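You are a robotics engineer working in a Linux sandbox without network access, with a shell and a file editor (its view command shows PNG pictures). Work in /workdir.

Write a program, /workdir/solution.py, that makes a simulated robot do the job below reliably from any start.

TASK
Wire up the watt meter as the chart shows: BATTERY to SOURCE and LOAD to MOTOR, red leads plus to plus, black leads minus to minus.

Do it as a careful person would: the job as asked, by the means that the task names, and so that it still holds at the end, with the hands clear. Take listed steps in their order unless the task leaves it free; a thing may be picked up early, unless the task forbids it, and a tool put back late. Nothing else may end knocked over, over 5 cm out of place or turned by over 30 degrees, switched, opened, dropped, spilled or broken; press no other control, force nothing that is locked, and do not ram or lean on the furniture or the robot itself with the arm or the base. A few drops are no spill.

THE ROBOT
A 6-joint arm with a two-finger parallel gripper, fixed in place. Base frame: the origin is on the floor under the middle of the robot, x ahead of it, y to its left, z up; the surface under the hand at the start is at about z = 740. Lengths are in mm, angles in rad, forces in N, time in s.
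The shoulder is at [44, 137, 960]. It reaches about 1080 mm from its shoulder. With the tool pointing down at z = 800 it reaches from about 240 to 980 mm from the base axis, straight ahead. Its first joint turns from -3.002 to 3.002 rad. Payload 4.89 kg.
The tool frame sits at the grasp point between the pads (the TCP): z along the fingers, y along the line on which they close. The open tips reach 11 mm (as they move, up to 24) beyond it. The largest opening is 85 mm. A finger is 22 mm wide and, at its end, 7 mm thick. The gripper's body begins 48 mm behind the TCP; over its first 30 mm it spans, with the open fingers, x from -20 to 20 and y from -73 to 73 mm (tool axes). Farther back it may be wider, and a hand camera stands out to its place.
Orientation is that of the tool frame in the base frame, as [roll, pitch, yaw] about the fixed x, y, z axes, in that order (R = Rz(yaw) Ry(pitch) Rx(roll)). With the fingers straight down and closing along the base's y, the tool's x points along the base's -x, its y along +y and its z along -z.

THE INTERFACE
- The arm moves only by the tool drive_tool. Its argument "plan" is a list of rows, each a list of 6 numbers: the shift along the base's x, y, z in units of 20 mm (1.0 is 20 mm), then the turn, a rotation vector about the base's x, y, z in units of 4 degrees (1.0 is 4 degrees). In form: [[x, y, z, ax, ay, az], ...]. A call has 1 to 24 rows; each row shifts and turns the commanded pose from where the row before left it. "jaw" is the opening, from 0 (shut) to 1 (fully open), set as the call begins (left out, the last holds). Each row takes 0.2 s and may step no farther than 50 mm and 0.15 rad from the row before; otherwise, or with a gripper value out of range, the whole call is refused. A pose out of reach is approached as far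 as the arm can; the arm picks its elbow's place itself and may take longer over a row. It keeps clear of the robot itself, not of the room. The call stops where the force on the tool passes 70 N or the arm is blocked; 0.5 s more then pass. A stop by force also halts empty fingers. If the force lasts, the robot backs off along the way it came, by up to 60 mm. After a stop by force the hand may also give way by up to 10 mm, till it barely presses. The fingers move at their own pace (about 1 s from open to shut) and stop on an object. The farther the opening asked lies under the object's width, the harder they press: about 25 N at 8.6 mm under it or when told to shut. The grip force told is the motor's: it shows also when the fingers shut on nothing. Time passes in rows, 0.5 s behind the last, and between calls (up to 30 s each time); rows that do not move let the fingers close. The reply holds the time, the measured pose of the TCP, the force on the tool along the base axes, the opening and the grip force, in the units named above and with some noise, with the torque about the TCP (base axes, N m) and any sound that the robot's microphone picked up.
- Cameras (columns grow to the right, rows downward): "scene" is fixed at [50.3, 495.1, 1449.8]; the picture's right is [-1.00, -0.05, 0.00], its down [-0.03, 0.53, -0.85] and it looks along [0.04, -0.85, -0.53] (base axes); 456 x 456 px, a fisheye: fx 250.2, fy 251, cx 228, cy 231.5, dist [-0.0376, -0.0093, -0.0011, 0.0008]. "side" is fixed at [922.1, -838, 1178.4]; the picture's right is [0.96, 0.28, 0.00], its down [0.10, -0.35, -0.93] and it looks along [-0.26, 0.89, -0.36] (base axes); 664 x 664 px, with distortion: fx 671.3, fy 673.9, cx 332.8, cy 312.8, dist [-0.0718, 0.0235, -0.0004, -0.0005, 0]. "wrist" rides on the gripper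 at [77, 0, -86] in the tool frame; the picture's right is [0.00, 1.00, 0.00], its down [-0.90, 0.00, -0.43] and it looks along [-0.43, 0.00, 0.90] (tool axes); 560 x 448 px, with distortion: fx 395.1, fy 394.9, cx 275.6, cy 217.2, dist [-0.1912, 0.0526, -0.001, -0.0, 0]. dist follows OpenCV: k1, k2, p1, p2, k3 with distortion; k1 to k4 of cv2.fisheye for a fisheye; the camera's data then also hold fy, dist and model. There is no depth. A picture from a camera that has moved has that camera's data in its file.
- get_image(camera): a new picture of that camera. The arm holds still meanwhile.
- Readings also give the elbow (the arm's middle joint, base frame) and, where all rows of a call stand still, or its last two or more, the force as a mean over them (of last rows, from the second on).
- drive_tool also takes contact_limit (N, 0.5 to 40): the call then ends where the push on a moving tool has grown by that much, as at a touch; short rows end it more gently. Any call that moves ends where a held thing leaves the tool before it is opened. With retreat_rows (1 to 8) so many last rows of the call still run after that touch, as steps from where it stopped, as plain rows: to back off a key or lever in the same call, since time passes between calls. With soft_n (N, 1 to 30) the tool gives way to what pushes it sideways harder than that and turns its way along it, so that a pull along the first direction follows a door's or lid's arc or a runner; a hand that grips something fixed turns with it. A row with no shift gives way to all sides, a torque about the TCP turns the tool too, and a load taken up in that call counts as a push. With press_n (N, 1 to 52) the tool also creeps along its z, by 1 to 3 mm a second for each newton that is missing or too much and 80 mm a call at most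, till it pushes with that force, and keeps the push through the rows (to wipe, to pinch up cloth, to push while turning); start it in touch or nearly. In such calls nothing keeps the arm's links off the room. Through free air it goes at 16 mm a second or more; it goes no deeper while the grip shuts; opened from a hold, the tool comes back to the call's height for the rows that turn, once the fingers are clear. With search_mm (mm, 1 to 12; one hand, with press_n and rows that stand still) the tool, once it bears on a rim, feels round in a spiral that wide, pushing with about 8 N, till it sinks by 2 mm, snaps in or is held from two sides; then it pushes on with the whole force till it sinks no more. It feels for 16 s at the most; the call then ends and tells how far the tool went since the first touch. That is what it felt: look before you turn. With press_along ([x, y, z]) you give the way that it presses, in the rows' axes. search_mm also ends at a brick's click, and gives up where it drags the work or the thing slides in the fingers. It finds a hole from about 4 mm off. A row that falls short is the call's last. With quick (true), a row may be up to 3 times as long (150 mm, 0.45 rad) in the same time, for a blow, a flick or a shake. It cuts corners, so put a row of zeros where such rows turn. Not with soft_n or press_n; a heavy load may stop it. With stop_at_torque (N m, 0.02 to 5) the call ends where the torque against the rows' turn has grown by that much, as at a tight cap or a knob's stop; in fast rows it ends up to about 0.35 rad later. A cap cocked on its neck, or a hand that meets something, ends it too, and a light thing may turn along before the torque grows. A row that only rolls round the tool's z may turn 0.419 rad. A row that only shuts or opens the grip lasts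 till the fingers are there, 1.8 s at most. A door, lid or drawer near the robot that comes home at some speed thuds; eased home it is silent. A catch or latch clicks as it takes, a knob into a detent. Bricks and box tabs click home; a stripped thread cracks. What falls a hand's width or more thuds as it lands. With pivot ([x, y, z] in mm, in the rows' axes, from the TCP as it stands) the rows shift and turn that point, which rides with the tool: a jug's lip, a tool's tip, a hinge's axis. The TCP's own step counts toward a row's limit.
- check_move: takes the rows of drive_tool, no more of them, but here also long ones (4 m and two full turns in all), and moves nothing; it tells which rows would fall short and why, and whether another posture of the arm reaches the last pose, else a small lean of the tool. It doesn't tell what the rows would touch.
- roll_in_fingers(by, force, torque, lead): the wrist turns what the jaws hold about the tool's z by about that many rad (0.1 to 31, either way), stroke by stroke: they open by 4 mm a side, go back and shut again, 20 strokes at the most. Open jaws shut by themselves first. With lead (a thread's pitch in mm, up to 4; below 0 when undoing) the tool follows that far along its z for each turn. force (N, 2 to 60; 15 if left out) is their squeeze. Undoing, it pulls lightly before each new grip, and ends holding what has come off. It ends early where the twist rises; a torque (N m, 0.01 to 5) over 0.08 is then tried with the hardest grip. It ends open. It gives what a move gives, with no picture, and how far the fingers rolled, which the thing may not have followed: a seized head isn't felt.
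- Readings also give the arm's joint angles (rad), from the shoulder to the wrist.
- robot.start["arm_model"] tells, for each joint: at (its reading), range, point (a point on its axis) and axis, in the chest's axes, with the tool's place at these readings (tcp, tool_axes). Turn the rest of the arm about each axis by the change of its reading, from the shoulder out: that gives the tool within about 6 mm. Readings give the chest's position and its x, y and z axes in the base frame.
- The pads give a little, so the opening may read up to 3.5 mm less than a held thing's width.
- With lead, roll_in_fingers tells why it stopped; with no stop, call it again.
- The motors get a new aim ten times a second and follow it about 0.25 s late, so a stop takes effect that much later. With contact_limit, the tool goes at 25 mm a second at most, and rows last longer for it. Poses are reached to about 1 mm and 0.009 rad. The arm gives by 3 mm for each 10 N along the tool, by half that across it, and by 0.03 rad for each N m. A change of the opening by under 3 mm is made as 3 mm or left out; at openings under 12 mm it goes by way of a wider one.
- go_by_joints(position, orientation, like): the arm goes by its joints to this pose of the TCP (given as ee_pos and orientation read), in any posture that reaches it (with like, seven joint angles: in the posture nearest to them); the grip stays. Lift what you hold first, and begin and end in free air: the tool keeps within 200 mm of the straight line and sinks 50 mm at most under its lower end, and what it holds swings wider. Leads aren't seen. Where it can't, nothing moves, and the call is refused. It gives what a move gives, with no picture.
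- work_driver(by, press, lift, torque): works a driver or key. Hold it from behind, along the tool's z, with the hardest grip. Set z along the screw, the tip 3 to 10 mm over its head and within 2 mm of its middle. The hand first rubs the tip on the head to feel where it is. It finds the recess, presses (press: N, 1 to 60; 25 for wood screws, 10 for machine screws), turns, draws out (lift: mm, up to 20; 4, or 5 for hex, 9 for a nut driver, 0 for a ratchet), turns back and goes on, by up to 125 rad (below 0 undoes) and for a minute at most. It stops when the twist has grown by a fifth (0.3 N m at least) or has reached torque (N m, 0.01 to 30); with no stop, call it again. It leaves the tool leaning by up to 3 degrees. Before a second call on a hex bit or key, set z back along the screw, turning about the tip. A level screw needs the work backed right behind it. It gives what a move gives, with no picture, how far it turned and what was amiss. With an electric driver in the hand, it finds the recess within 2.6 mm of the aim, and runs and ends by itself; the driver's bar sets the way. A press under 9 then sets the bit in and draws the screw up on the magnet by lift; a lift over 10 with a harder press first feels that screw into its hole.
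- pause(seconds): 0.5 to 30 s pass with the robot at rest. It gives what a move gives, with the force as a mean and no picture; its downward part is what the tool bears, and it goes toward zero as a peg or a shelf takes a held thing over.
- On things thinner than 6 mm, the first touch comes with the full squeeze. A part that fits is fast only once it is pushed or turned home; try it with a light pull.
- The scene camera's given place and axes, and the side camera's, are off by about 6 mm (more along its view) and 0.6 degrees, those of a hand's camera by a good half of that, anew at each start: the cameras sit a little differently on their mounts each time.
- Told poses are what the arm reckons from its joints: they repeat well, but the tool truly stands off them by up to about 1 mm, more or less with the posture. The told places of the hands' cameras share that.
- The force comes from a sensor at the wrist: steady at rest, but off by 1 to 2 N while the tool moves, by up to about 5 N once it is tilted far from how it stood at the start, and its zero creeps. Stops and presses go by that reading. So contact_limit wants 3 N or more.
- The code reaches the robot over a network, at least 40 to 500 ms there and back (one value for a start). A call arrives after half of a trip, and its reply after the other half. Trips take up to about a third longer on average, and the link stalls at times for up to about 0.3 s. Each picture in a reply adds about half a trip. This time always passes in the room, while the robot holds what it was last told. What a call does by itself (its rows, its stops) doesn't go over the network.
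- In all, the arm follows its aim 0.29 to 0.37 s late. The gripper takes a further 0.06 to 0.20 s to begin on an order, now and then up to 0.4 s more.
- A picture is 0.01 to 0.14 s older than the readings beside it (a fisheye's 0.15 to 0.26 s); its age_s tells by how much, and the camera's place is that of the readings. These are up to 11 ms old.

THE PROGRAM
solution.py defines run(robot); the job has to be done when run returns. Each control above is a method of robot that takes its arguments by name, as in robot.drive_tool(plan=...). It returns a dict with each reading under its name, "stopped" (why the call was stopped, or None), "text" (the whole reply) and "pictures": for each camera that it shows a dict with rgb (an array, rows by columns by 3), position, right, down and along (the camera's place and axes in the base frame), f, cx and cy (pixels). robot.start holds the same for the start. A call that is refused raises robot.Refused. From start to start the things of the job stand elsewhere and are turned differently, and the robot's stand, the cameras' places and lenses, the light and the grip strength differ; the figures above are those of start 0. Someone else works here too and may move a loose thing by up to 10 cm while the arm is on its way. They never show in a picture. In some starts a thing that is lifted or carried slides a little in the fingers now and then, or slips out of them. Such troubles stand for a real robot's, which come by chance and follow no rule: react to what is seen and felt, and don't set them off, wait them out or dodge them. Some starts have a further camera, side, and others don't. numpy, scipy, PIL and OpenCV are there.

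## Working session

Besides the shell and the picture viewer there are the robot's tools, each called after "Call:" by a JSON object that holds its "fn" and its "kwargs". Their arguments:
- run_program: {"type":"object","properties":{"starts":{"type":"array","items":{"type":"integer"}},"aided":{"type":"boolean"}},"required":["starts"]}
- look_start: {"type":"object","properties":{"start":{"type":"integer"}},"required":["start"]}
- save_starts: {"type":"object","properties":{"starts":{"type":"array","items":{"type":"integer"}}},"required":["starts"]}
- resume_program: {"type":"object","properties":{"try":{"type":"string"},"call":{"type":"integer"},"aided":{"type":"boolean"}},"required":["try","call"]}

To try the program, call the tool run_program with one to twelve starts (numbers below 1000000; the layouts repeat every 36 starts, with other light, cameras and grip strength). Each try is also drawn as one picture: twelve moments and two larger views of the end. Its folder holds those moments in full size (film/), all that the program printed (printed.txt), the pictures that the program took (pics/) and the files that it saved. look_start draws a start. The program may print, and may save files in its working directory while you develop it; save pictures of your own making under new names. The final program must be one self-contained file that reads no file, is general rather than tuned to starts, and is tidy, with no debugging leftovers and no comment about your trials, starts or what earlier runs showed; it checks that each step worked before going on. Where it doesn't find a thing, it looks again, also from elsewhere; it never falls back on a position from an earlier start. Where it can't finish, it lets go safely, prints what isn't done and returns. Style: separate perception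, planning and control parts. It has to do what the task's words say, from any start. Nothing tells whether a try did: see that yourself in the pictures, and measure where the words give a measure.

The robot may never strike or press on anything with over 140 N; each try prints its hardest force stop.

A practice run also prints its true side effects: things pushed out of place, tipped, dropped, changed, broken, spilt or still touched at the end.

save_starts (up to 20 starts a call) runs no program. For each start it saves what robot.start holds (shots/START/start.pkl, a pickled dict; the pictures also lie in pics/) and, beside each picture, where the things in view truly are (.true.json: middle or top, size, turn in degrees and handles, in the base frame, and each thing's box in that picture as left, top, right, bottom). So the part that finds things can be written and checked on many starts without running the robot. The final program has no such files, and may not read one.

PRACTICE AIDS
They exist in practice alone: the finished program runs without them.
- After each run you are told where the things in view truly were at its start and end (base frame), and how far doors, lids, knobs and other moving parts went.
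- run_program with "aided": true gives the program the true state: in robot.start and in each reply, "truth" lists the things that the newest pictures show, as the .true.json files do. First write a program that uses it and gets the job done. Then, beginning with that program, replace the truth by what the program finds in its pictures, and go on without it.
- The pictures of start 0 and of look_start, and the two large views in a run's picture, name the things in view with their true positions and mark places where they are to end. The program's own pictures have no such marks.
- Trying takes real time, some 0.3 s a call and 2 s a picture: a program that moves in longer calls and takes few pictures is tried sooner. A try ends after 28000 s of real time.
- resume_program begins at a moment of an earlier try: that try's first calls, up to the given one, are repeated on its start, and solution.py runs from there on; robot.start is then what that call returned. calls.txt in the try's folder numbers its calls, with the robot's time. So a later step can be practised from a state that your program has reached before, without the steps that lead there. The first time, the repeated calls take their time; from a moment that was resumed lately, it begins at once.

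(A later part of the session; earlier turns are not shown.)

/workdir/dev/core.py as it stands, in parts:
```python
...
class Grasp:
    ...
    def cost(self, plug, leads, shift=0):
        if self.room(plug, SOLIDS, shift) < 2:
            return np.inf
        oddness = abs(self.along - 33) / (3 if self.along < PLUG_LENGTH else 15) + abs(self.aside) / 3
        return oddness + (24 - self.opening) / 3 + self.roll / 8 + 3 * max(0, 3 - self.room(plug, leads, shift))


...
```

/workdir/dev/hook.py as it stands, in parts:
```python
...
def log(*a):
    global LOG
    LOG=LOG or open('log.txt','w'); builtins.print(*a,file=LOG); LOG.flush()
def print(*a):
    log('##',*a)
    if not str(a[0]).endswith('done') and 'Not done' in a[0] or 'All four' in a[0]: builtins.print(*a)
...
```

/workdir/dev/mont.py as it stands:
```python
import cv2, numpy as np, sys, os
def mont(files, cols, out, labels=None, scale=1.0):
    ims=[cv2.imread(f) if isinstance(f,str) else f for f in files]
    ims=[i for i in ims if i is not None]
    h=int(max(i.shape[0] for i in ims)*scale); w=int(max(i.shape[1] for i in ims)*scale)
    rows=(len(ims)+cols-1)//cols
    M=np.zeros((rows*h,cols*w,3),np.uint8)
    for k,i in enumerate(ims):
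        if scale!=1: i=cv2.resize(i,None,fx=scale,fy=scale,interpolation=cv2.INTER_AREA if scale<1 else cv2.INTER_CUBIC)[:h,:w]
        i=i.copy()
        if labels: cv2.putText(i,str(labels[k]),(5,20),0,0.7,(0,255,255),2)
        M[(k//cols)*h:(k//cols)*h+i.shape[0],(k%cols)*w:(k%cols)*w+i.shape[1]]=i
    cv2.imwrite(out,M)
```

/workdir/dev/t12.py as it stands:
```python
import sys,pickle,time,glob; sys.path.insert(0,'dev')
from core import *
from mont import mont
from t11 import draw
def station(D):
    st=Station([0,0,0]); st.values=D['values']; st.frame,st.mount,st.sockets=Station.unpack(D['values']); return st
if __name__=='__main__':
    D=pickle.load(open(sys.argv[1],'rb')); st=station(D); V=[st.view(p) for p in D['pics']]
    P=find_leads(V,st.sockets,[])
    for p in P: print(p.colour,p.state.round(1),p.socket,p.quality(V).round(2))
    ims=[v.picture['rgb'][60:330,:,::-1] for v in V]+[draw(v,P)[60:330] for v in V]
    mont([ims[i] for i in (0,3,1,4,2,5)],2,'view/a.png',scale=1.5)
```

View /workdir/view/a.png

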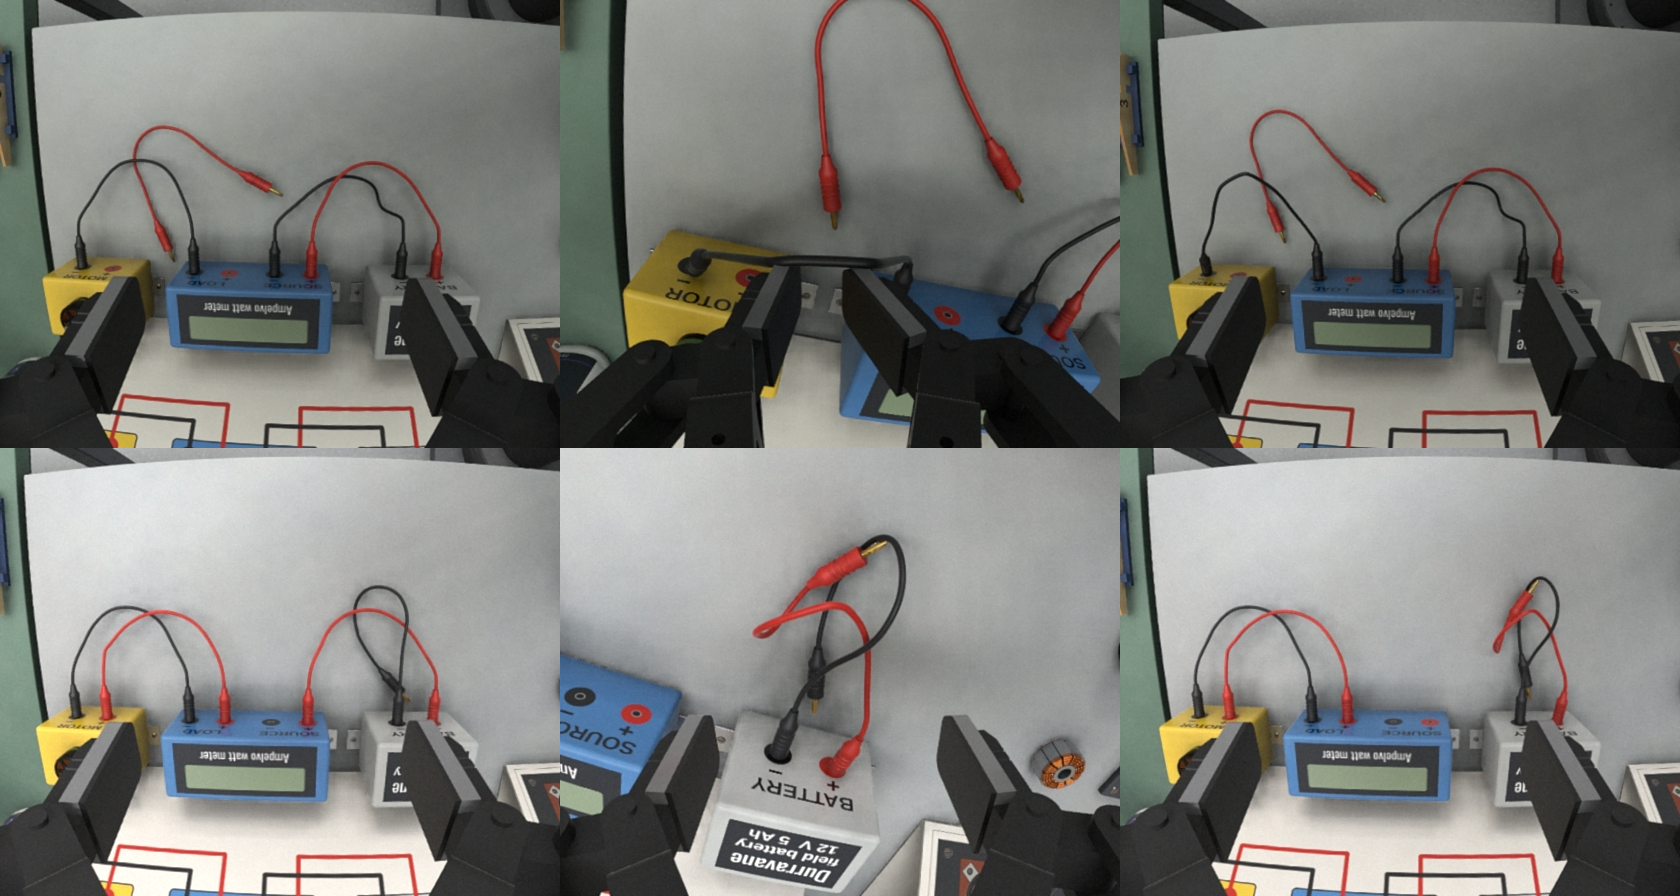

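```bash
cd /workdir; for s in 75 79 84; do echo == $s; grep -E "STEP|SURVEY|##|plan cpu" runs/021_start$s/log.txt | cut -c1-170 | sed -E "s/seated \[.*//" | tail -22; done; python3 dev/t17.py -60 280 $(ls runs/021_start75/s*.pkl | tail -1) $(ls runs/021_start79/s*.pkl | tail -1) $(ls runs/021_start84/s*.pkl | tail -1)
```

```text
== 75
## LOAD -: a pose is out of reach
SURVEY 16 call 599 cpu 1.7 8 plugs; 
   plan cpu 0.5 96
SURVEY 17 call 701 cpu 1.9 8 plugs; 
   plan cpu 0.5 96
STEP b[ 112.8 -120.9    5.2  108.6    0.6] -> LOAD - (30, 24, 3, 0.0) cost 50.5 room -7.9 covered False call 778
## LOAD -: a pose is out of reach
SURVEY 18 call 790 cpu 1.5 8 plugs; 
   plan cpu 0.5 77
SURVEY 19 call 873 cpu 1.7 8 plugs; 
   plan cpu 0.5 95
SURVEY 20 call 974 cpu 1.5 8 plugs; 
   plan cpu 0.5 94
STEP b[ 112.9 -120.8    4.5  108.6    2.5] -> LOAD - (30, 24, 3, 0.0) cost 64.8 room -7.7 covered False call 1060
## LOAD -: a pose is out of reach
SURVEY 21 call 1072 cpu 1.7 8 plugs; 
   plan cpu 0.5 106
SURVEY 22 call 1184 cpu 1.9 8 plugs; 
   plan cpu 0.5 118
SURVEY 23 call 1308 cpu 1.5 8 plugs; 
   plan cpu 0.5 96
## Not done: the black lead from LOAD - to MOTOR -.
== 79
STEP r[-68.7 -32.    6.5   1.5  -6.9] -> SOURCE + (33, 24, 0, 0.0) cost 0.8 room 7.0 covered False call 215
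## SOURCE +: done
SURVEY 10 call 249 cpu 1.5 8 plugs; 
   plan cpu 1.0 298
STEP r[-186.1 -107.2    4.5   63.1   -1.2] -> BATTERY + (33, 24, 0, 0.0) cost -8.0 room 14.2 covered False call 250
## FAULT shallow BATTERY +
## BATTERY +: done
SURVEY 11 call 272 cpu 1.6 8 plugs; 
   plan cpu 0.8 239
STEP r[-193.5  -23.    37.7    1.9    0.6]BATTERY + -> BATTERY + (33.0, 20, 0.0, 0) cost -8.7 room 14.4 covered False call 273
## BATTERY +: done
SURVEY 12 call 301 cpu 1.4 8 plugs; 
   plan cpu 0.7 236
STEP r[  -6.6 -100.1    7.   -42.1   -3.8] -> MOTOR + (30, 24, 3, 0.0) cost 17.1 room -0.8 covered False call 302
## MOTOR +: done
SURVEY 13 call 333 cpu 1.7 8 plugs; 
   plan cpu 0.3 56
SURVEY 14 call 395 cpu 1.9 8 plugs; 
   plan cpu 0.3 54
SURVEY 15 call 455 cpu 1.6 8 plugs; 
   plan cpu 0.2 38
## Not done: the red lead from LOAD + to MOTOR +.
== 84
   plan cpu 0.2 72
STEP b[ 131.9 -196.7    4.    -8.4   -2.5] -> DRAG [-34.6   5.1  -0. ] (90, 20, 0.0, 0.0) cost 29.1 room 4.1 covered False call 574
## dragging a black plug clear: done
SURVEY 32 call 588 cpu 1.3 8 plugs; 
   plan cpu 0.3 84
STEP b[ 109.4 -195.2    4.   -22.5   -1.2] -> LOAD - (30, 24, -3, 0.0) cost 34.5 room -6.0 covered False call 589
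## LOAD -: something lies under the fingers
SURVEY 33 call 602 cpu 1.5 8 plugs; 
   plan cpu 0.3 80
STEP b[ 109.2 -194.2    4.5  -18.8   -1.2] -> DRAG [-52.1  17.7  -0. ] (90, 20, 0.0, 0.0) cost 24.5 room 4.2 covered False call 603
## dragging a black plug clear: done
SURVEY 34 call 617 cpu 1.5 8 plugs; 
   plan cpu 0.4 112
STEP b[  67.9 -181.8    4.5  -30.5   -0.6] -> DRAG [-47.4  27.9  -0. ] (90, 20, 0.0, 0.0) cost 22.8 room 3.3 covered False call 618
## dragging a black plug clear: done
SURVEY 35 call 632 cpu 1.6 8 plugs; 
   plan cpu 0.6 158
STEP b[  29.  -160.     5.2  -40.4   -1.2] -> DRAG [-54.1   9.9  -0. ] (90, 20, 0.0, 0.0) cost 21.4 room 2.9 covered False call 633
## dragging a black plug clear: done
SURVEY 36 call 647 cpu 1.5 8 plugs; 
   plan cpu 0.6 161
## Not done: the black lead from LOAD - to MOTOR -.
tart75/s23 8 [('B+', 15.8, 17.1), ('S+', 16.2, 17.4), ('L+', 16.3, 17.6), ('M+', 17.0, 18.0), ('B-', 16.0, 16.5), ('S-', 16.2, 17.5)]
tart79/s15 8 [('B+', 16.2, 16.8), ('S+', 16.0, 16.7), ('M+', 16.2, 16.7), ('B-', 16.5, 16.8), ('S-', 16.0, 16.7), ('L-', 16.8, 16.7), ('M-', 16.2, 16.7)]
tart84/s36 8 [('B+', 16.2, 16.6), ('S+', 16.0, 16.6), ('L+', 16.2, 16.6), ('M+', 16.5, 16.6), ('B-', 15.5, 16.6), ('S-', 16.0, 16.6)]
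```

View /workdir/view/a.png

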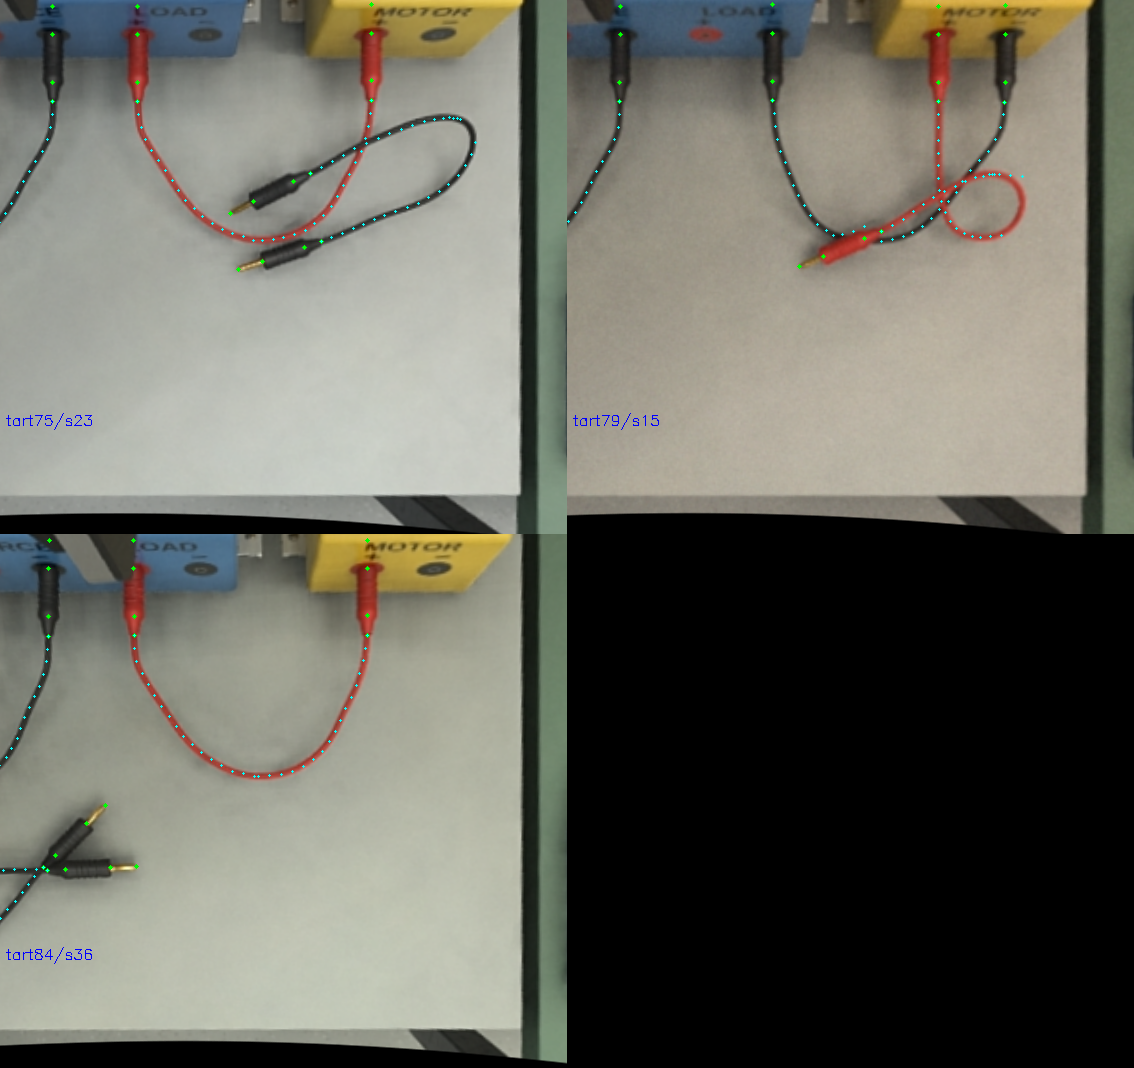

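```bash
cd /workdir; grep -E "STEP|##" runs/021_start84/log.txt | grep -v "done$" | cut -c1-150; python3 dev/t17.py -20 280 $(for i in 04 15 16 18 20 22 24 27 30; do echo runs/021_start84/s$i.pkl; done) >/dev/null
```

```text
## SCRAMBLE r[-183.3 -128.5    6.8  -35.4   -1.2] 135 [47.8 45.4  0. ]
## SCRAMBLE b[ 130.5 -148.8    4.8    0.4   -1.2] 33 [78.  45.9  0. ]
## SCRAMBLE r[  72.1 -105.8    5.   -15.1    0. ] 90 [ 60.6 -11.8   0. ]
STEP r[  92.7 -119.5    5.2   23.8   -0.6] -> MOTOR + (33, 24, 0, 0.0) cost 3.6 room 30.5 covered False call 66
STEP r[  37.7 -118.5    5.5   65.5   -1.9] -> LOAD + (33, 24, 0, 0.0) cost -8.0 room 56.6 covered False call 98
STEP b[-95.9 -89.5   5.5  -8.2  -1.2] -> BATTERY - (33, 24, 3, 0.0) cost 5.4 room 3.1 covered False call 130
STEP b[-40.2 -97.2   5.  -48.9  -0.6] -> SOURCE - (33, 24, 0, 0.0) cost -8.0 room 37.4 covered False call 162
## FAULT shallow SOURCE -
STEP b[-24.7 -23.2  37.5  -2.5   1.9]SOURCE - -> SOURCE - (33.0, 20, 0.0, 0) cost -8.7 room 23.9 covered False call 185
STEP r[-112.1 -139.3    5.5  -41.5   -0.6] -> SOURCE + (33, 24, 0, 0.0) cost 8.5 room 5.8 covered True call 214
STEP b[ 204.6 -119.5    5.2   38.5   -3.1] -> DRAG [  8.1 -54.4  -0. ] (90, 20, 0.0, 0.0) cost 20.3 room 10.3 covered True call 247
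STEP b[ 216.9 -170.2    4.2   32.2    0. ] -> DRAG [-29.6 -18.7  -0. ] (90, 20, 0.0, 0.0) cost 26.9 room 3.8 covered False call 262
STEP r[-146.4  -88.4    4.8   42.8   -1.2] -> DRAG [34.1  7.7 -0. ] (110, 20, 0.0, 0.0) cost 28.3 room 4.6 covered True call 277
STEP b[ 214.9 -181.1    6.5  -21.2   -6.2] -> MOTOR - (33, 24, 0, 0.0) cost 30.1 room 67.0 covered False call 292
## MOTOR -: something lies under the fingers
STEP r[-133.2  -91.7    6.2   45.2   -3.8] -> DRAG [24.6 24.9 -0. ] (110, 20, 0.0, 0.0) cost 25.6 room 8.1 covered True call 306
STEP r[-125.6  -89.     5.8   45.2   -0.6] -> BATTERY + (33, 24, 0, 0.0) cost 27.7 room -3.5 covered True call 321
## BATTERY +: stopped in row 3: the force on the tool changed by as much as was asked; the commanded pose now lies on the row's line, as far along as 
STEP b[ 195.8 -185.     5.    22.5   -0.6] -> LOAD - (30, 24, -3, 0.0) cost 37.8 room -7.2 covered False call 338
## LOAD -: something lies under the fingers
STEP r[-127.   -89.2    6.2   46.5   -1.9] -> BATTERY + (30, 24, 0, 0.0) cost 40.9 room -4.8 covered True call 352
## BATTERY +: stopped in row 2: the force on the tool changed by as much as was asked; the commanded pose now lies on the row's line, as far along as 
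STEP r[-127.6  -87.1    6.2   45.9    1.9] -> DRAG [33.7  9.6 -0. ] (110, 20, 0.0, 0.0) cost 29.5 room 5.1 covered True call 369
STEP r[-126.   -87.9    6.8   45.2   -0.6] -> DRAG [24.6 24.9 -0. ] (135, 20, 0.0, 0.0) cost 42.0 room 13.9 covered True call 384
STEP b[ 194.3 -183.8    2.5   26.8    1.2] -> DRAG [-31.3 -15.8  -0. ] (90, 20, 0.0, 0.0) cost 29.9 room 4.6 covered False call 399
STEP r[-123.2  -93.8    6.    52.     0. ] -> DRAG [-21.5 -27.6  -0. ] (110, 20, 0.0, 0.0) cost 22.2 room 8.0 covered True call 414
STEP r[-125.5 -119.6    6.    63.1    1.2] -> DRAG [-15.8 -31.2  -0. ] (90, 20, 0.0, 0.0) cost 8.9 room 6.4 covered False call 429
STEP r[-138.8 -142.1    6.2   71.6    0. ] -> BATTERY + (33, 24, 0, 0.0) cost -8.0 room 14.0 covered False call 444
STEP b[ 175.2 -195.2    6.5   10.8   -5. ] -> LOAD - (30, 24, -3, 0.0) cost 35.8 room -6.6 covered False call 474
## LOAD -: stopped in row 11: the force on the tool changed by as much as was asked; the commanded pose now lies on the row's line, as far along as th
STEP b[ 174.1 -194.     5.    15.     1.2] -> DRAG [53.1 14.2 -0. ] (90, 20, 0.0, 0.0) cost 42.8 room 4.0 covered False call 487
STEP b[ 217.6 -181.9    5.    24.9   -1.2] -> DRAG [-31.8 -14.7  -0. ] (90, 20, 0.0, 0.0) cost 26.1 room 5.2 covered False call 502
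STEP b[ 202.  -192.7    4.5    6.5   -1.2] -> DRAG [-54.6  -6.2  -0. ] (90, 20, 0.0, 0.0) cost 29.5 room 4.3 covered False call 517
STEP b[ 157.3 -198.1    7.    -5.9   -6.2] -> DRAG [-34.8   3.6  -0. ] (90, 20, 0.0, 0.0) cost 29.3 room 3.6 covered False call 532
STEP b[ 131.1 -196.2    3.5  -10.8    2.5] -> LOAD - (30, 24, -3, 0.0) cost 38.4 room -7.4 covered False call 547
## LOAD -: something lies under the fingers
STEP b[ 131.  -196.2    4.2   -7.1    2.5] -> LOAD - (30, 18, 0, 0.0) cost 43.2 room -5.4 covered False call 561
## LOAD -: stopped in row 11: the force on the tool changed by as much as was asked; the commanded pose now lies on the row's line, as far along as th
STEP b[ 131.9 -196.7    4.    -8.4   -2.5] -> DRAG [-34.6   5.1  -0. ] (90, 20, 0.0, 0.0) cost 29.1 room 4.1 covered False call 574
STEP b[ 109.4 -195.2    4.   -22.5   -1.2] -> LOAD - (30, 24, -3, 0.0) cost 34.5 room -6.0 covered False call 589
## LOAD -: something lies under the fingers
STEP b[ 109.2 -194.2    4.5  -18.8   -1.2] -> DRAG [-52.1  17.7  -0. ] (90, 20, 0.0, 0.0) cost 24.5 room 4.2 covered False call 603
STEP b[  67.9 -181.8    4.5  -30.5   -0.6] -> DRAG [-47.4  27.9  -0. ] (90, 20, 0.0, 0.0) cost 22.8 room 3.3 covered False call 618
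STEP b[  29.  -160.     5.2  -40.4   -1.2] -> DRAG [-54.1   9.9  -0. ] (90, 20, 0.0, 0.0) cost 21.4 room 2.9 covered False call 633
## Not done: the black lead from LOAD - to MOTOR -.
```

View /workdir/view/a.png

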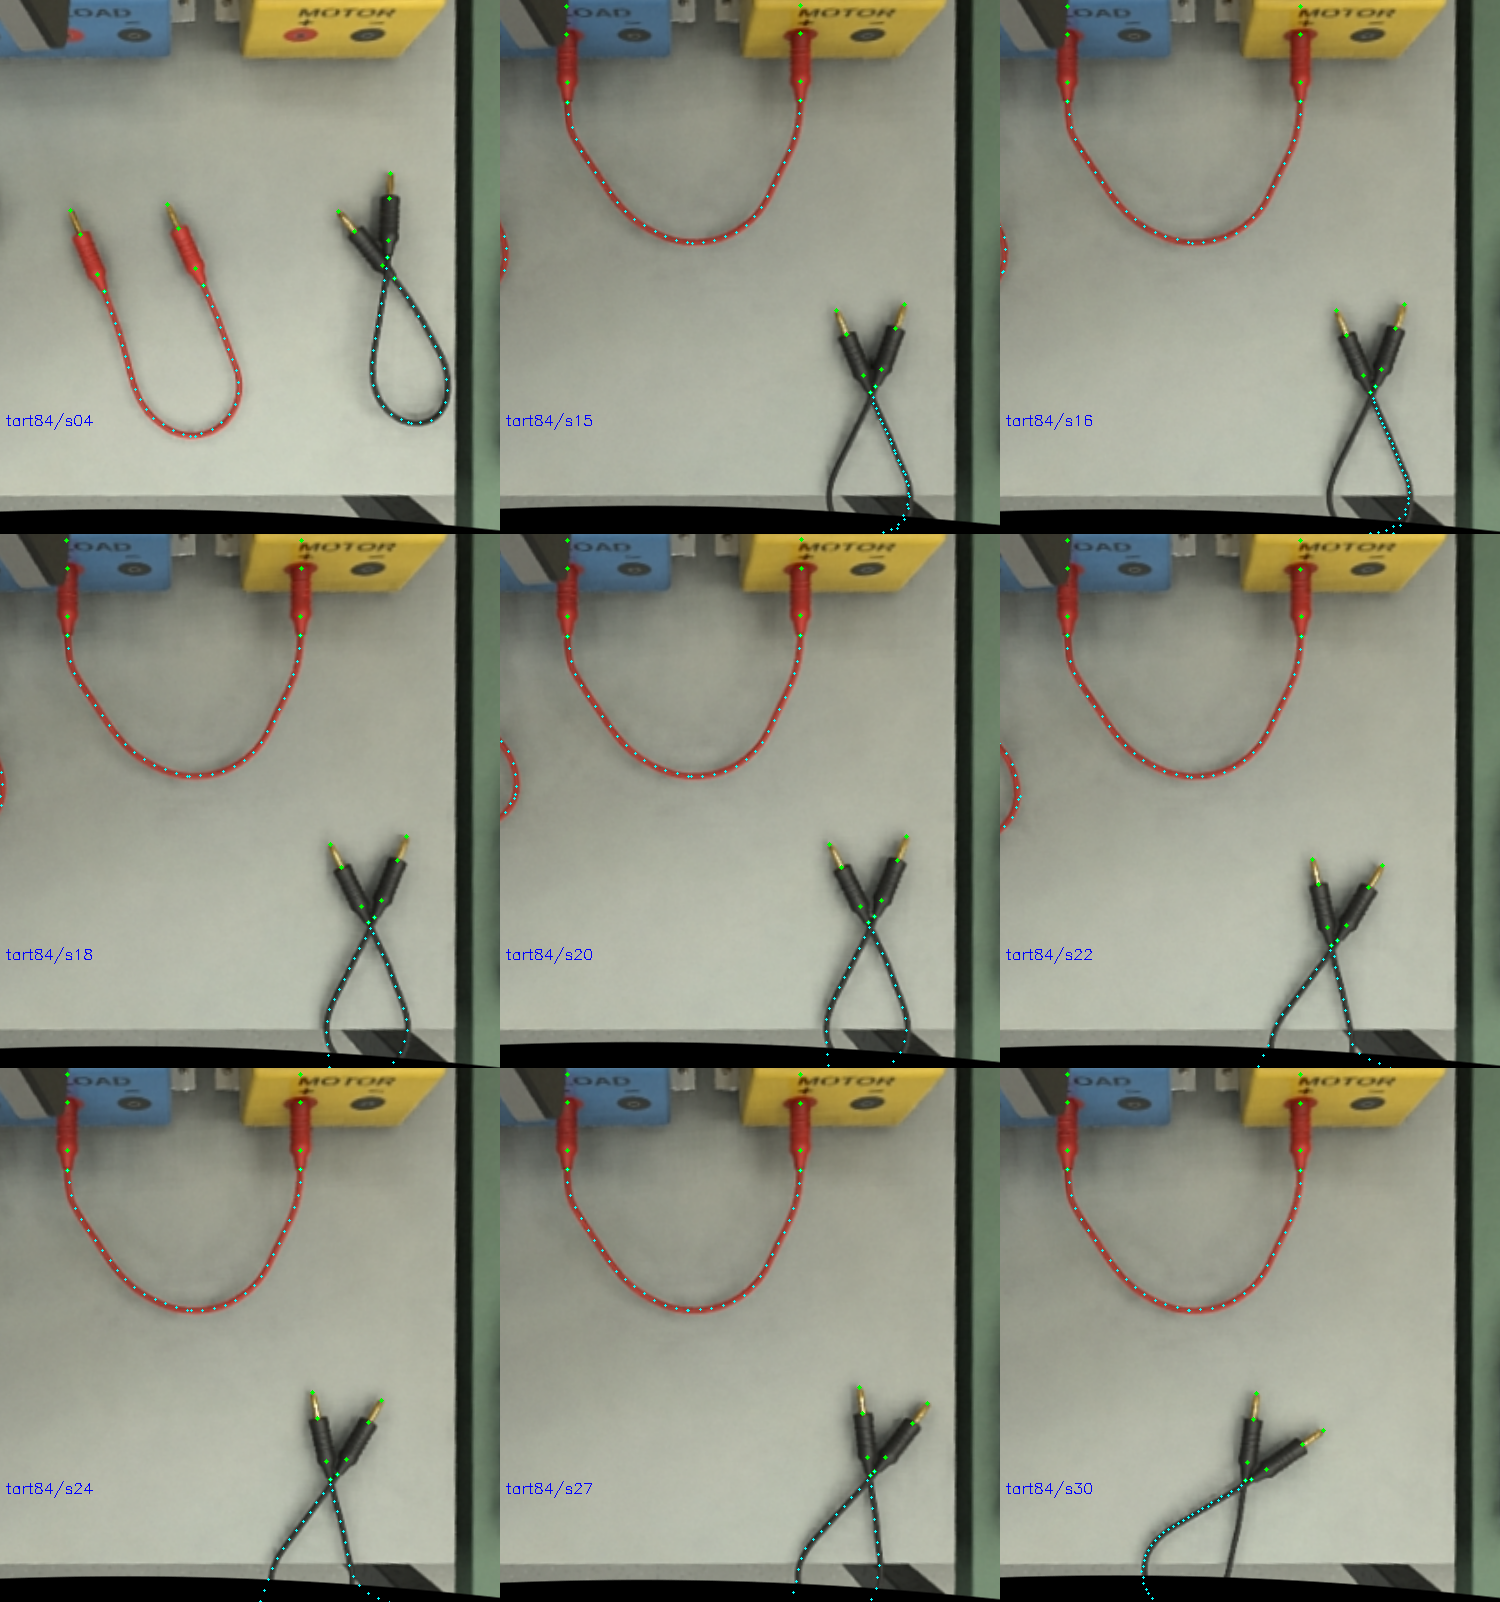

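```bash
cd /workdir; grep -B4 -A1 "'contact_limit': 20" runs/0*/log.txt | cut -c6-190 | sed -E "s/changed by as much.*//" | head -90; echo; python3 - <<'E'
import glob,re
for f in sorted(glob.glob('/workdir/runs/01[5-9]*/log.txt')):
    last=None;out=[]
    for l in open(f):
        m=re.search(r'SURVEY \d+ call (\d+)',l)
        if m:last=int(m[1])
        m=re.search(r'STEP (.*?) cost.* call (\d+)',l)
        if m and int(m[2])-last>1: out.append((m[1],int(m[2])-last-1))
    if out: print(f,out)
E
```

```text
017_start26/log.txt-## SOURCE +: done
017_start26/log.txt-   c272 t 571.2 [-63.5 -18.9  55.8] F [-3.1 -0.8 -0.8] w 22.1 0.0 {'jaw': 0.25882352941176473}  
017_start26/log.txt-   c273 t 574.6 [-63.3 -30.5 102.2] F [ 0.7 -2.1 -4.6] w 22.1 0.5 {'contact_limit': 8} stopped in row 13: F 
017_start26/log.txt-   c274 t 576.0 [-63.3 -29.8 101.9] F [ 1.8 -3.2 -5.2] w 16.0 1.3 {'jaw': 0.18823529411764706}  
017_start26/log.txt:   c275 t 577.9 [-63.9 -33.4 121. ] F [-0.4  0.2 -0.8] w 16.0 0.0 {'contact_limit': 20}  
017_start26/log.txt-SURVEY 11 call 281 cpu 1.6 8 plugs; seated [('S+', 13.5, 0.63), ('L+', 16.0, 0.68), ('M+', 16.5, 0.53), ('B-', 16.2, 0.58), ('S-', 16.0, 0.75), ('L-', 15.8, 0.79), (

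021_start80/log.txt-## dragging a red plug clear: done
021_start80/log.txt-   c330 t 606.4 [ 134.8 -104.4   27.4] F [-0.1  1.1  0.3] w 21.6 0.1 {'jaw': 0.25882352941176473}  
021_start80/log.txt-   c331 t 609.3 [ 137.6 -108.9   69.7] F [ 0.5  5.6 -1. ] w 21.1 0.0 {'contact_limit': 8} stopped in row 11: F 
021_start80/log.txt-   c332 t 615.2 [ 137.4 -111.1   70.3] F [-0.5  4.6  0.1] w 14.4 0.1 {'jaw': 0.18823529411764706}  
021_start80/log.txt:   c333 t 617.2 [ 137.  -111.1   87.8] F [-1.9 13.8 -5.2] w 14.4 0.1 {'contact_limit': 20}  
021_start80/log.txt-   c334 t 619.6 [115.6 -80.1 150.5] F [  4.7  10.6 -13.3] w 37.6 0.0 {'jaw': 1.0} stopped in row 4: F passed its limit at 113 N (the readings are from after the stop

021_start82/log.txt-## dragging a black plug clear: stopped in row 12: the force on the tool 
021_start82/log.txt-   c386 t 667.0 [-146.5 -108.8   27.8] F [3.  6.5 2.8] w 22.8 0.0 {'jaw': 0.25882352941176473}  
021_start82/log.txt-   c387 t 669.4 [-144.6 -111.2   59.3] F [1.5 6.7 0.5] w 22.4 0.1 {'contact_limit': 8} stopped in row 9: F 
021_start82/log.txt-   c388 t 671.3 [-144.6 -111.7   59.3] F [1.4 5.2 1.1] w 16.0 0.0 {'jaw': 0.18823529411764706}  
021_start82/log.txt:   c389 t 673.7 [-143.2 -113.6   87.5] F [ 2.  21.5 -7.8] w 16.7 0.0 {'contact_limit': 20}  
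021_start82/log.txt-   c390 t 675.0 [-155.1 -102.8  143.9] F [0.6 0.3 0.5] w 76.0 0.1 {'jaw': 1.0} stopped in row 4: F passed its limit at 106 N (the readings are from after the stop); 

/workdir/runs/015_start13/log.txt [('b[211.3 -58.    5.   20.6  -0.6] -> MOTOR - (33, 24, -3, 0.0)', 2)]
/workdir/runs/015_start5/log.txt [('b[ 124.4 -109.7    4.2   18.8    0. ] -> DRAG [ 11.3 -33.1  -0. ] (75, 20, 0.0, 0.0)', 10), ('b[ 132.3 -139.8    5.    26.8    2.5] -> DRAG [-31.3 -15.8  -0. ] (75, 20, 0.0, 0.0)', 11)]
```

```bash
cd /workdir; cat src/10_view.py src/20_station.py
```

```text
# ======================================================================================
# Perception: pictures
# ======================================================================================

def ramp(values, low, high):
    return np.clip((values - low) / (high - low), 0, 1)


class Colours:
    """Colour maps of one picture, freed of its colour cast."""

    def __init__(self, rgb):
        rgb = cv2.GaussianBlur(np.asarray(rgb, np.float32), (0, 0), 0.6)
        pixels = rgb[::4, ::4].reshape(-1, 3) + 4
        pixels = pixels[pixels.sum(1) > 0.45 * np.percentile(pixels.sum(1), 90)]
        chroma, cast = np.log(pixels / pixels[:, 1:2]), np.zeros(3)
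        for limit in (0.4, 0.2, 0.1):
            grey = np.linalg.norm(chroma - cast, axis=1) < limit
            cast = np.median(chroma[grey], axis=0) if grey.any() else cast
        self.rgb = (rgb * 140 / (np.exp(cast) * np.median(pixels[:, 1]))).astype(np.float32)
        self.r, self.g, self.b = cv2.split(self.rgb)

    def __getitem__(self, colour):
        return getattr(self, colour)

    @cached_property
    def red(self):
        return ramp((self.r - np.maximum(self.g, self.b)) / (self.r + 10), 0.12, 0.45)

    @cached_property
    def gold(self):
        return ramp((np.minimum(self.r, self.g) - self.b) / (self.r + 10), 0.07, 0.27)

    @cached_property
    def blue(self):
        return ramp((self.b - self.r) / (self.b + 10), 0.12, 0.3)

    @cached_property
    def black(self):
        value = self.rgb.max(2)
        surround = cv2.morphologyEx(cv2.blur(value, (3, 3)), cv2.MORPH_CLOSE, np.ones((45, 45), np.uint8))
        return ramp(value / (cv2.blur(surround, (15, 15)) + 1), 0.85, 0.25) * (1 - self.red)

    @cached_property
    def even_red(self):
        """Puts a red thing's edge in the same place whether the ground is dark or light."""
        return ramp(self.r - np.maximum(self.g, self.b), 10, 110)

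    @cached_property
    def near_red(self):
        return cv2.dilate(ramp(self.red, 0.6, 0.9), np.ones((3, 3), np.uint8))

    @cached_property
    def strokes(self):
        """Thin lines, for each colour of lead."""
        return {colour: ramp(self[colour] - cv2.GaussianBlur(self[colour], (0, 0), 4), 0.05, 0.6)
                for colour in COLOURS}


class View:
    """A picture with its camera's place in a chosen frame; mount corrects that place."""

    def __init__(self, picture, frame=Pose(), mount=np.zeros(6)):
        self.picture, self.frame = picture, frame
        axes = np.array([picture["right"], picture["down"], picture["along"]], float).T
        told = Pose(np.array(picture["position"], float), Rotation.from_matrix(axes).as_matrix())
        self.pose = frame.inverse @ told @ Pose(mount[:3], Rotation.from_rotvec(mount[3:]).as_matrix())
        self.focal = np.array([picture["f"], picture.get("fy", picture["f"])], float)
        self.centre = np.array([picture["cx"], picture["cy"]], float)
        self.dist = np.pad(np.array(picture.get("dist", []), float), (0, 5))
        self.size = np.array(np.shape(picture["rgb"])[1::-1])

    @cached_property
    def colours(self):
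        return Colours(self.picture["rgb"])

    def project(self, points):
        x, y, z = np.moveaxis(self.pose.inverse @ points, -1, 0)
        k = self.dist
        if self.picture.get("model") == "fisheye":
            radius = np.hypot(x, y) + 1e-9
            angle = np.arctan2(radius, z)
            scale = angle * np.polyval([k[3], k[2], k[1], k[0], 1], angle ** 2) / radius
            flat = np.stack([x * scale, y * scale], -1)
        else:
            x, y = x / np.maximum(z, 1), y / np.maximum(z, 1)
            rr = x * x + y * y
            scale = np.polyval([k[4], k[1], k[0], 1], np.minimum(rr, 2))
            flat = np.stack([x * scale + 2 * k[2] * x * y + k[3] * (rr + 2 * x * x),
                             y * scale + 2 * k[3] * x * y + k[2] * (rr + 2 * y * y)], -1)
        return np.where((z > 1)[..., None], flat * self.focal + self.centre, -1e3)

    @cached_property
    def unhidden(self):
        mask = np.zeros(self.size[::-1], np.float32)
        mask[3:-3, 3:-3] = 1
        for box in self.picture.get("fingers", []):
            outline = cv2.convexHull(self.project(self.frame.inverse @ box).round().astype(np.int32))
            cv2.fillConvexPoly(mask, outline, 0)
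            cv2.polylines(mask, [outline], True, 0, 4)
        return mask

    def shows(self, points):
        return self.sample(self.unhidden, points) > 0.5

    def sample(self, image, points):
        return pixel_values(image, self.project(points))


def pixel_values(image, pixels):
    """Interpolated values of an image at pixels of any shape; zero outside of it."""
    count, width = pixels.size // 2, 512
    flat = np.zeros((-(-max(count, 1) // width) * width, 2), np.float32)
    flat[:count] = np.clip(pixels.reshape(-1, 2), -1e4, 1e4)
    values = cv2.remap(image, flat.reshape(-1, width, 2), None, cv2.INTER_LINEAR)
    return values.reshape(len(flat), -1)[:count].reshape(pixels.shape[:-1] + image.shape[2:])


# ======================================================================================
# Perception: the boxes and their sockets
# ======================================================================================

def placed(points, places):
    """Points of the bench frame in the base frame, for each of the places (x, y, heading)."""
    angle = np.radians(places[..., 2:3])
    cos, sin = np.cos(angle), np.sin(angle)
    x = places[..., 0:1] + cos * points[:, 0] - sin * points[:, 1]
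    y = places[..., 1:2] + sin * points[:, 0] + cos * points[:, 1]
    return np.stack([x, y, np.broadcast_to(BENCH_HEIGHT + points[:, 2], x.shape)], -1)


def bench_frame(place, height=BENCH_HEIGHT):
    return Pose(np.array([place[0], place[1], height]), turn(Z, place[2]))


def find_meter(view):
    """Place (x, y, heading) of a blue box with a label on its top and a yellow box to its right."""
    top = [METER_HEIGHT]
    rim = np.vstack([grid([-75, 75], [10, 25, 45, 60], top).reshape(-1, 3),
                     grid(range(-60, 61, 20), [2], top).reshape(-1, 3)])
    label = grid(range(-56, 57, 16), [20, 36, 52], top).reshape(-1, 3)
    motor = grid([137, 148, 202, 213], [8, 24, 40], top).reshape(-1, 3)
    blue, gold = view.colours.blue, view.colours.gold

    def best(places):
        places = places.reshape(-1, 3)
        outline = view.sample(blue, placed(rim, places)).mean(1) - view.sample(blue, placed(label, places)).mean(1)
        score = outline * view.sample(gold, placed(motor, places)).mean(1)
        return places[score.argmax()], score.max()

    spots = grid(range(-1100, 1101, 8), range(-1100, 1101, 8), [BENCH_HEIGHT + METER_HEIGHT]).reshape(-1, 3)
    spots = spots[(view.sample(blue, spots) > 0.5) & (np.hypot(spots[:, 0], spots[:, 1]) > 350)]
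    if not len(spots):
        return None
    places = spots[:, None] * [1, 1, 0] + np.arange(0, 360, 6)[:, None] * Z
    places = places[view.sample(gold, placed(motor[::4], places)).max(-1) > 0.5]
    if not len(places):
        return None
    place, score = best(best(places)[0] + grid(range(-12, 13, 3), range(-12, 13, 3), range(-5, 6)))
    return place if score > 0.5 else None


def find_socket_row(view, place):
    """The place near the given one at which the four plus sockets fall on red discs."""
    angles = np.radians(range(0, 360, 45))
    ring = np.outer(np.cos(angles), X) + np.outer(np.sin(angles), Z)
    centres = [x * X + SOCKET_HEIGHT * Z for name, x in SOCKETS.items() if colour_of(name) == "red"]
    points = np.vstack([centre + radius * ring for centre in centres for radius in (6.5, 13)])
    score = 0
    for reach, step in ((40, 4), (4, 1)):
        shifts = np.arange(-reach, reach + 1, step)
        places = (place + grid(shifts, shifts, shifts / 5)).reshape(-1, 3)
        red = view.sample(view.colours.red, placed(points, places)).reshape(len(places), 4, 2, -1).mean(-1)
        contrast = red[..., 0] - red[..., 1]
        index = contrast.mean(1).argmax()
        place, score = places[index], contrast[index].min()
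    return place if score > 0.3 else None


def find_disc(view, centre, spokes=range(0, 360, 6), reach=3.5):
    """Centre of a socket's disc on the boxes' front, from its edge along the given spokes."""
    angles = np.radians(spokes)
    outward = np.outer(np.cos(angles), X) + np.outer(np.sin(angles), Z)
    design = np.c_[outward[:, 0], outward[:, 2], np.ones(len(angles))]
    for span in (reach, 1.5):
        radii = SOCKET_RADIUS + np.arange(-span - 0.5, span + 0.55, 0.1)
        points = centre + outward[:, None] * radii[:, None]
        if not view.shows(points).all():
            return None
        profile = view.sample(view.colours.rgb, points)
        rise = (profile[:, 10:] - profile[:, :-10]) @ unit(np.median(profile[:, -1] - profile[:, 0], axis=0) + 1e-6)
        edge = radii[5:-5][rise.argmax(1)] - SOCKET_RADIUS
        fit = least_squares(lambda v: np.r_[design @ v - edge, v[2]], np.zeros(3), loss="cauchy", f_scale=0.25)
        centre = centre + fit.x[0] * X + fit.x[1] * Z
    agree = (np.abs(fit.fun[:-1]) < 0.5) & (rise.max(1) > 5)
    return centre if agree.mean() > 0.75 and abs(fit.x[2]) < 0.8 else None


class Station:
    """The bench frame, the sockets in it and the hand camera's mount, fitted to all sightings."""

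    def __init__(self, place):
        self.values = np.r_[place, BENCH_HEIGHT, np.zeros(6), np.zeros(3 * len(SOCKETS))]
        self.sightings = []
        self.frame, self.mount, self.sockets = self.unpack(self.values)

    @staticmethod
    def unpack(values):
        offsets = values[10:].reshape(-1, 3)
        sockets = {name: x * X + SOCKET_HEIGHT * Z + offset for (name, x), offset in zip(SOCKETS.items(), offsets)}
        return bench_frame(values[:3], values[3]), values[4:10], sockets

    def view(self, picture):
        return View(picture, self.frame, self.mount)

    def add(self, picture):
        view = self.view(picture)
        discs = {name: find_disc(view, centre) for name, centre in self.sockets.items()}
        pixels = {name: view.project(disc) for name, disc in discs.items() if disc is not None}
        if pixels:
            self.sightings.append((picture, pixels))
            self.values = least_squares(self.misfit, self.values, loss="soft_l1", f_scale=2, x_scale="jac").x
            self.frame, self.mount, self.sockets = self.unpack(self.values)

    def misfit(self, values):
        frame, mount, sockets = self.unpack(values)
        errors = [View(picture, frame, mount).project([sockets[name] for name in pixels]) - list(pixels.values())
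                  for picture, pixels in self.sightings]
        return np.r_[np.vstack(errors).ravel() / 0.7, (values[3] - BENCH_HEIGHT) / 0.3,
                     mount[:3] / 3, mount[3:] / 0.008, values[10:] / 0.3]

    def is_measured(self):
        return all(sum(name in pixels for _, pixels in self.sightings) >= 2 for name in SOCKETS)
```

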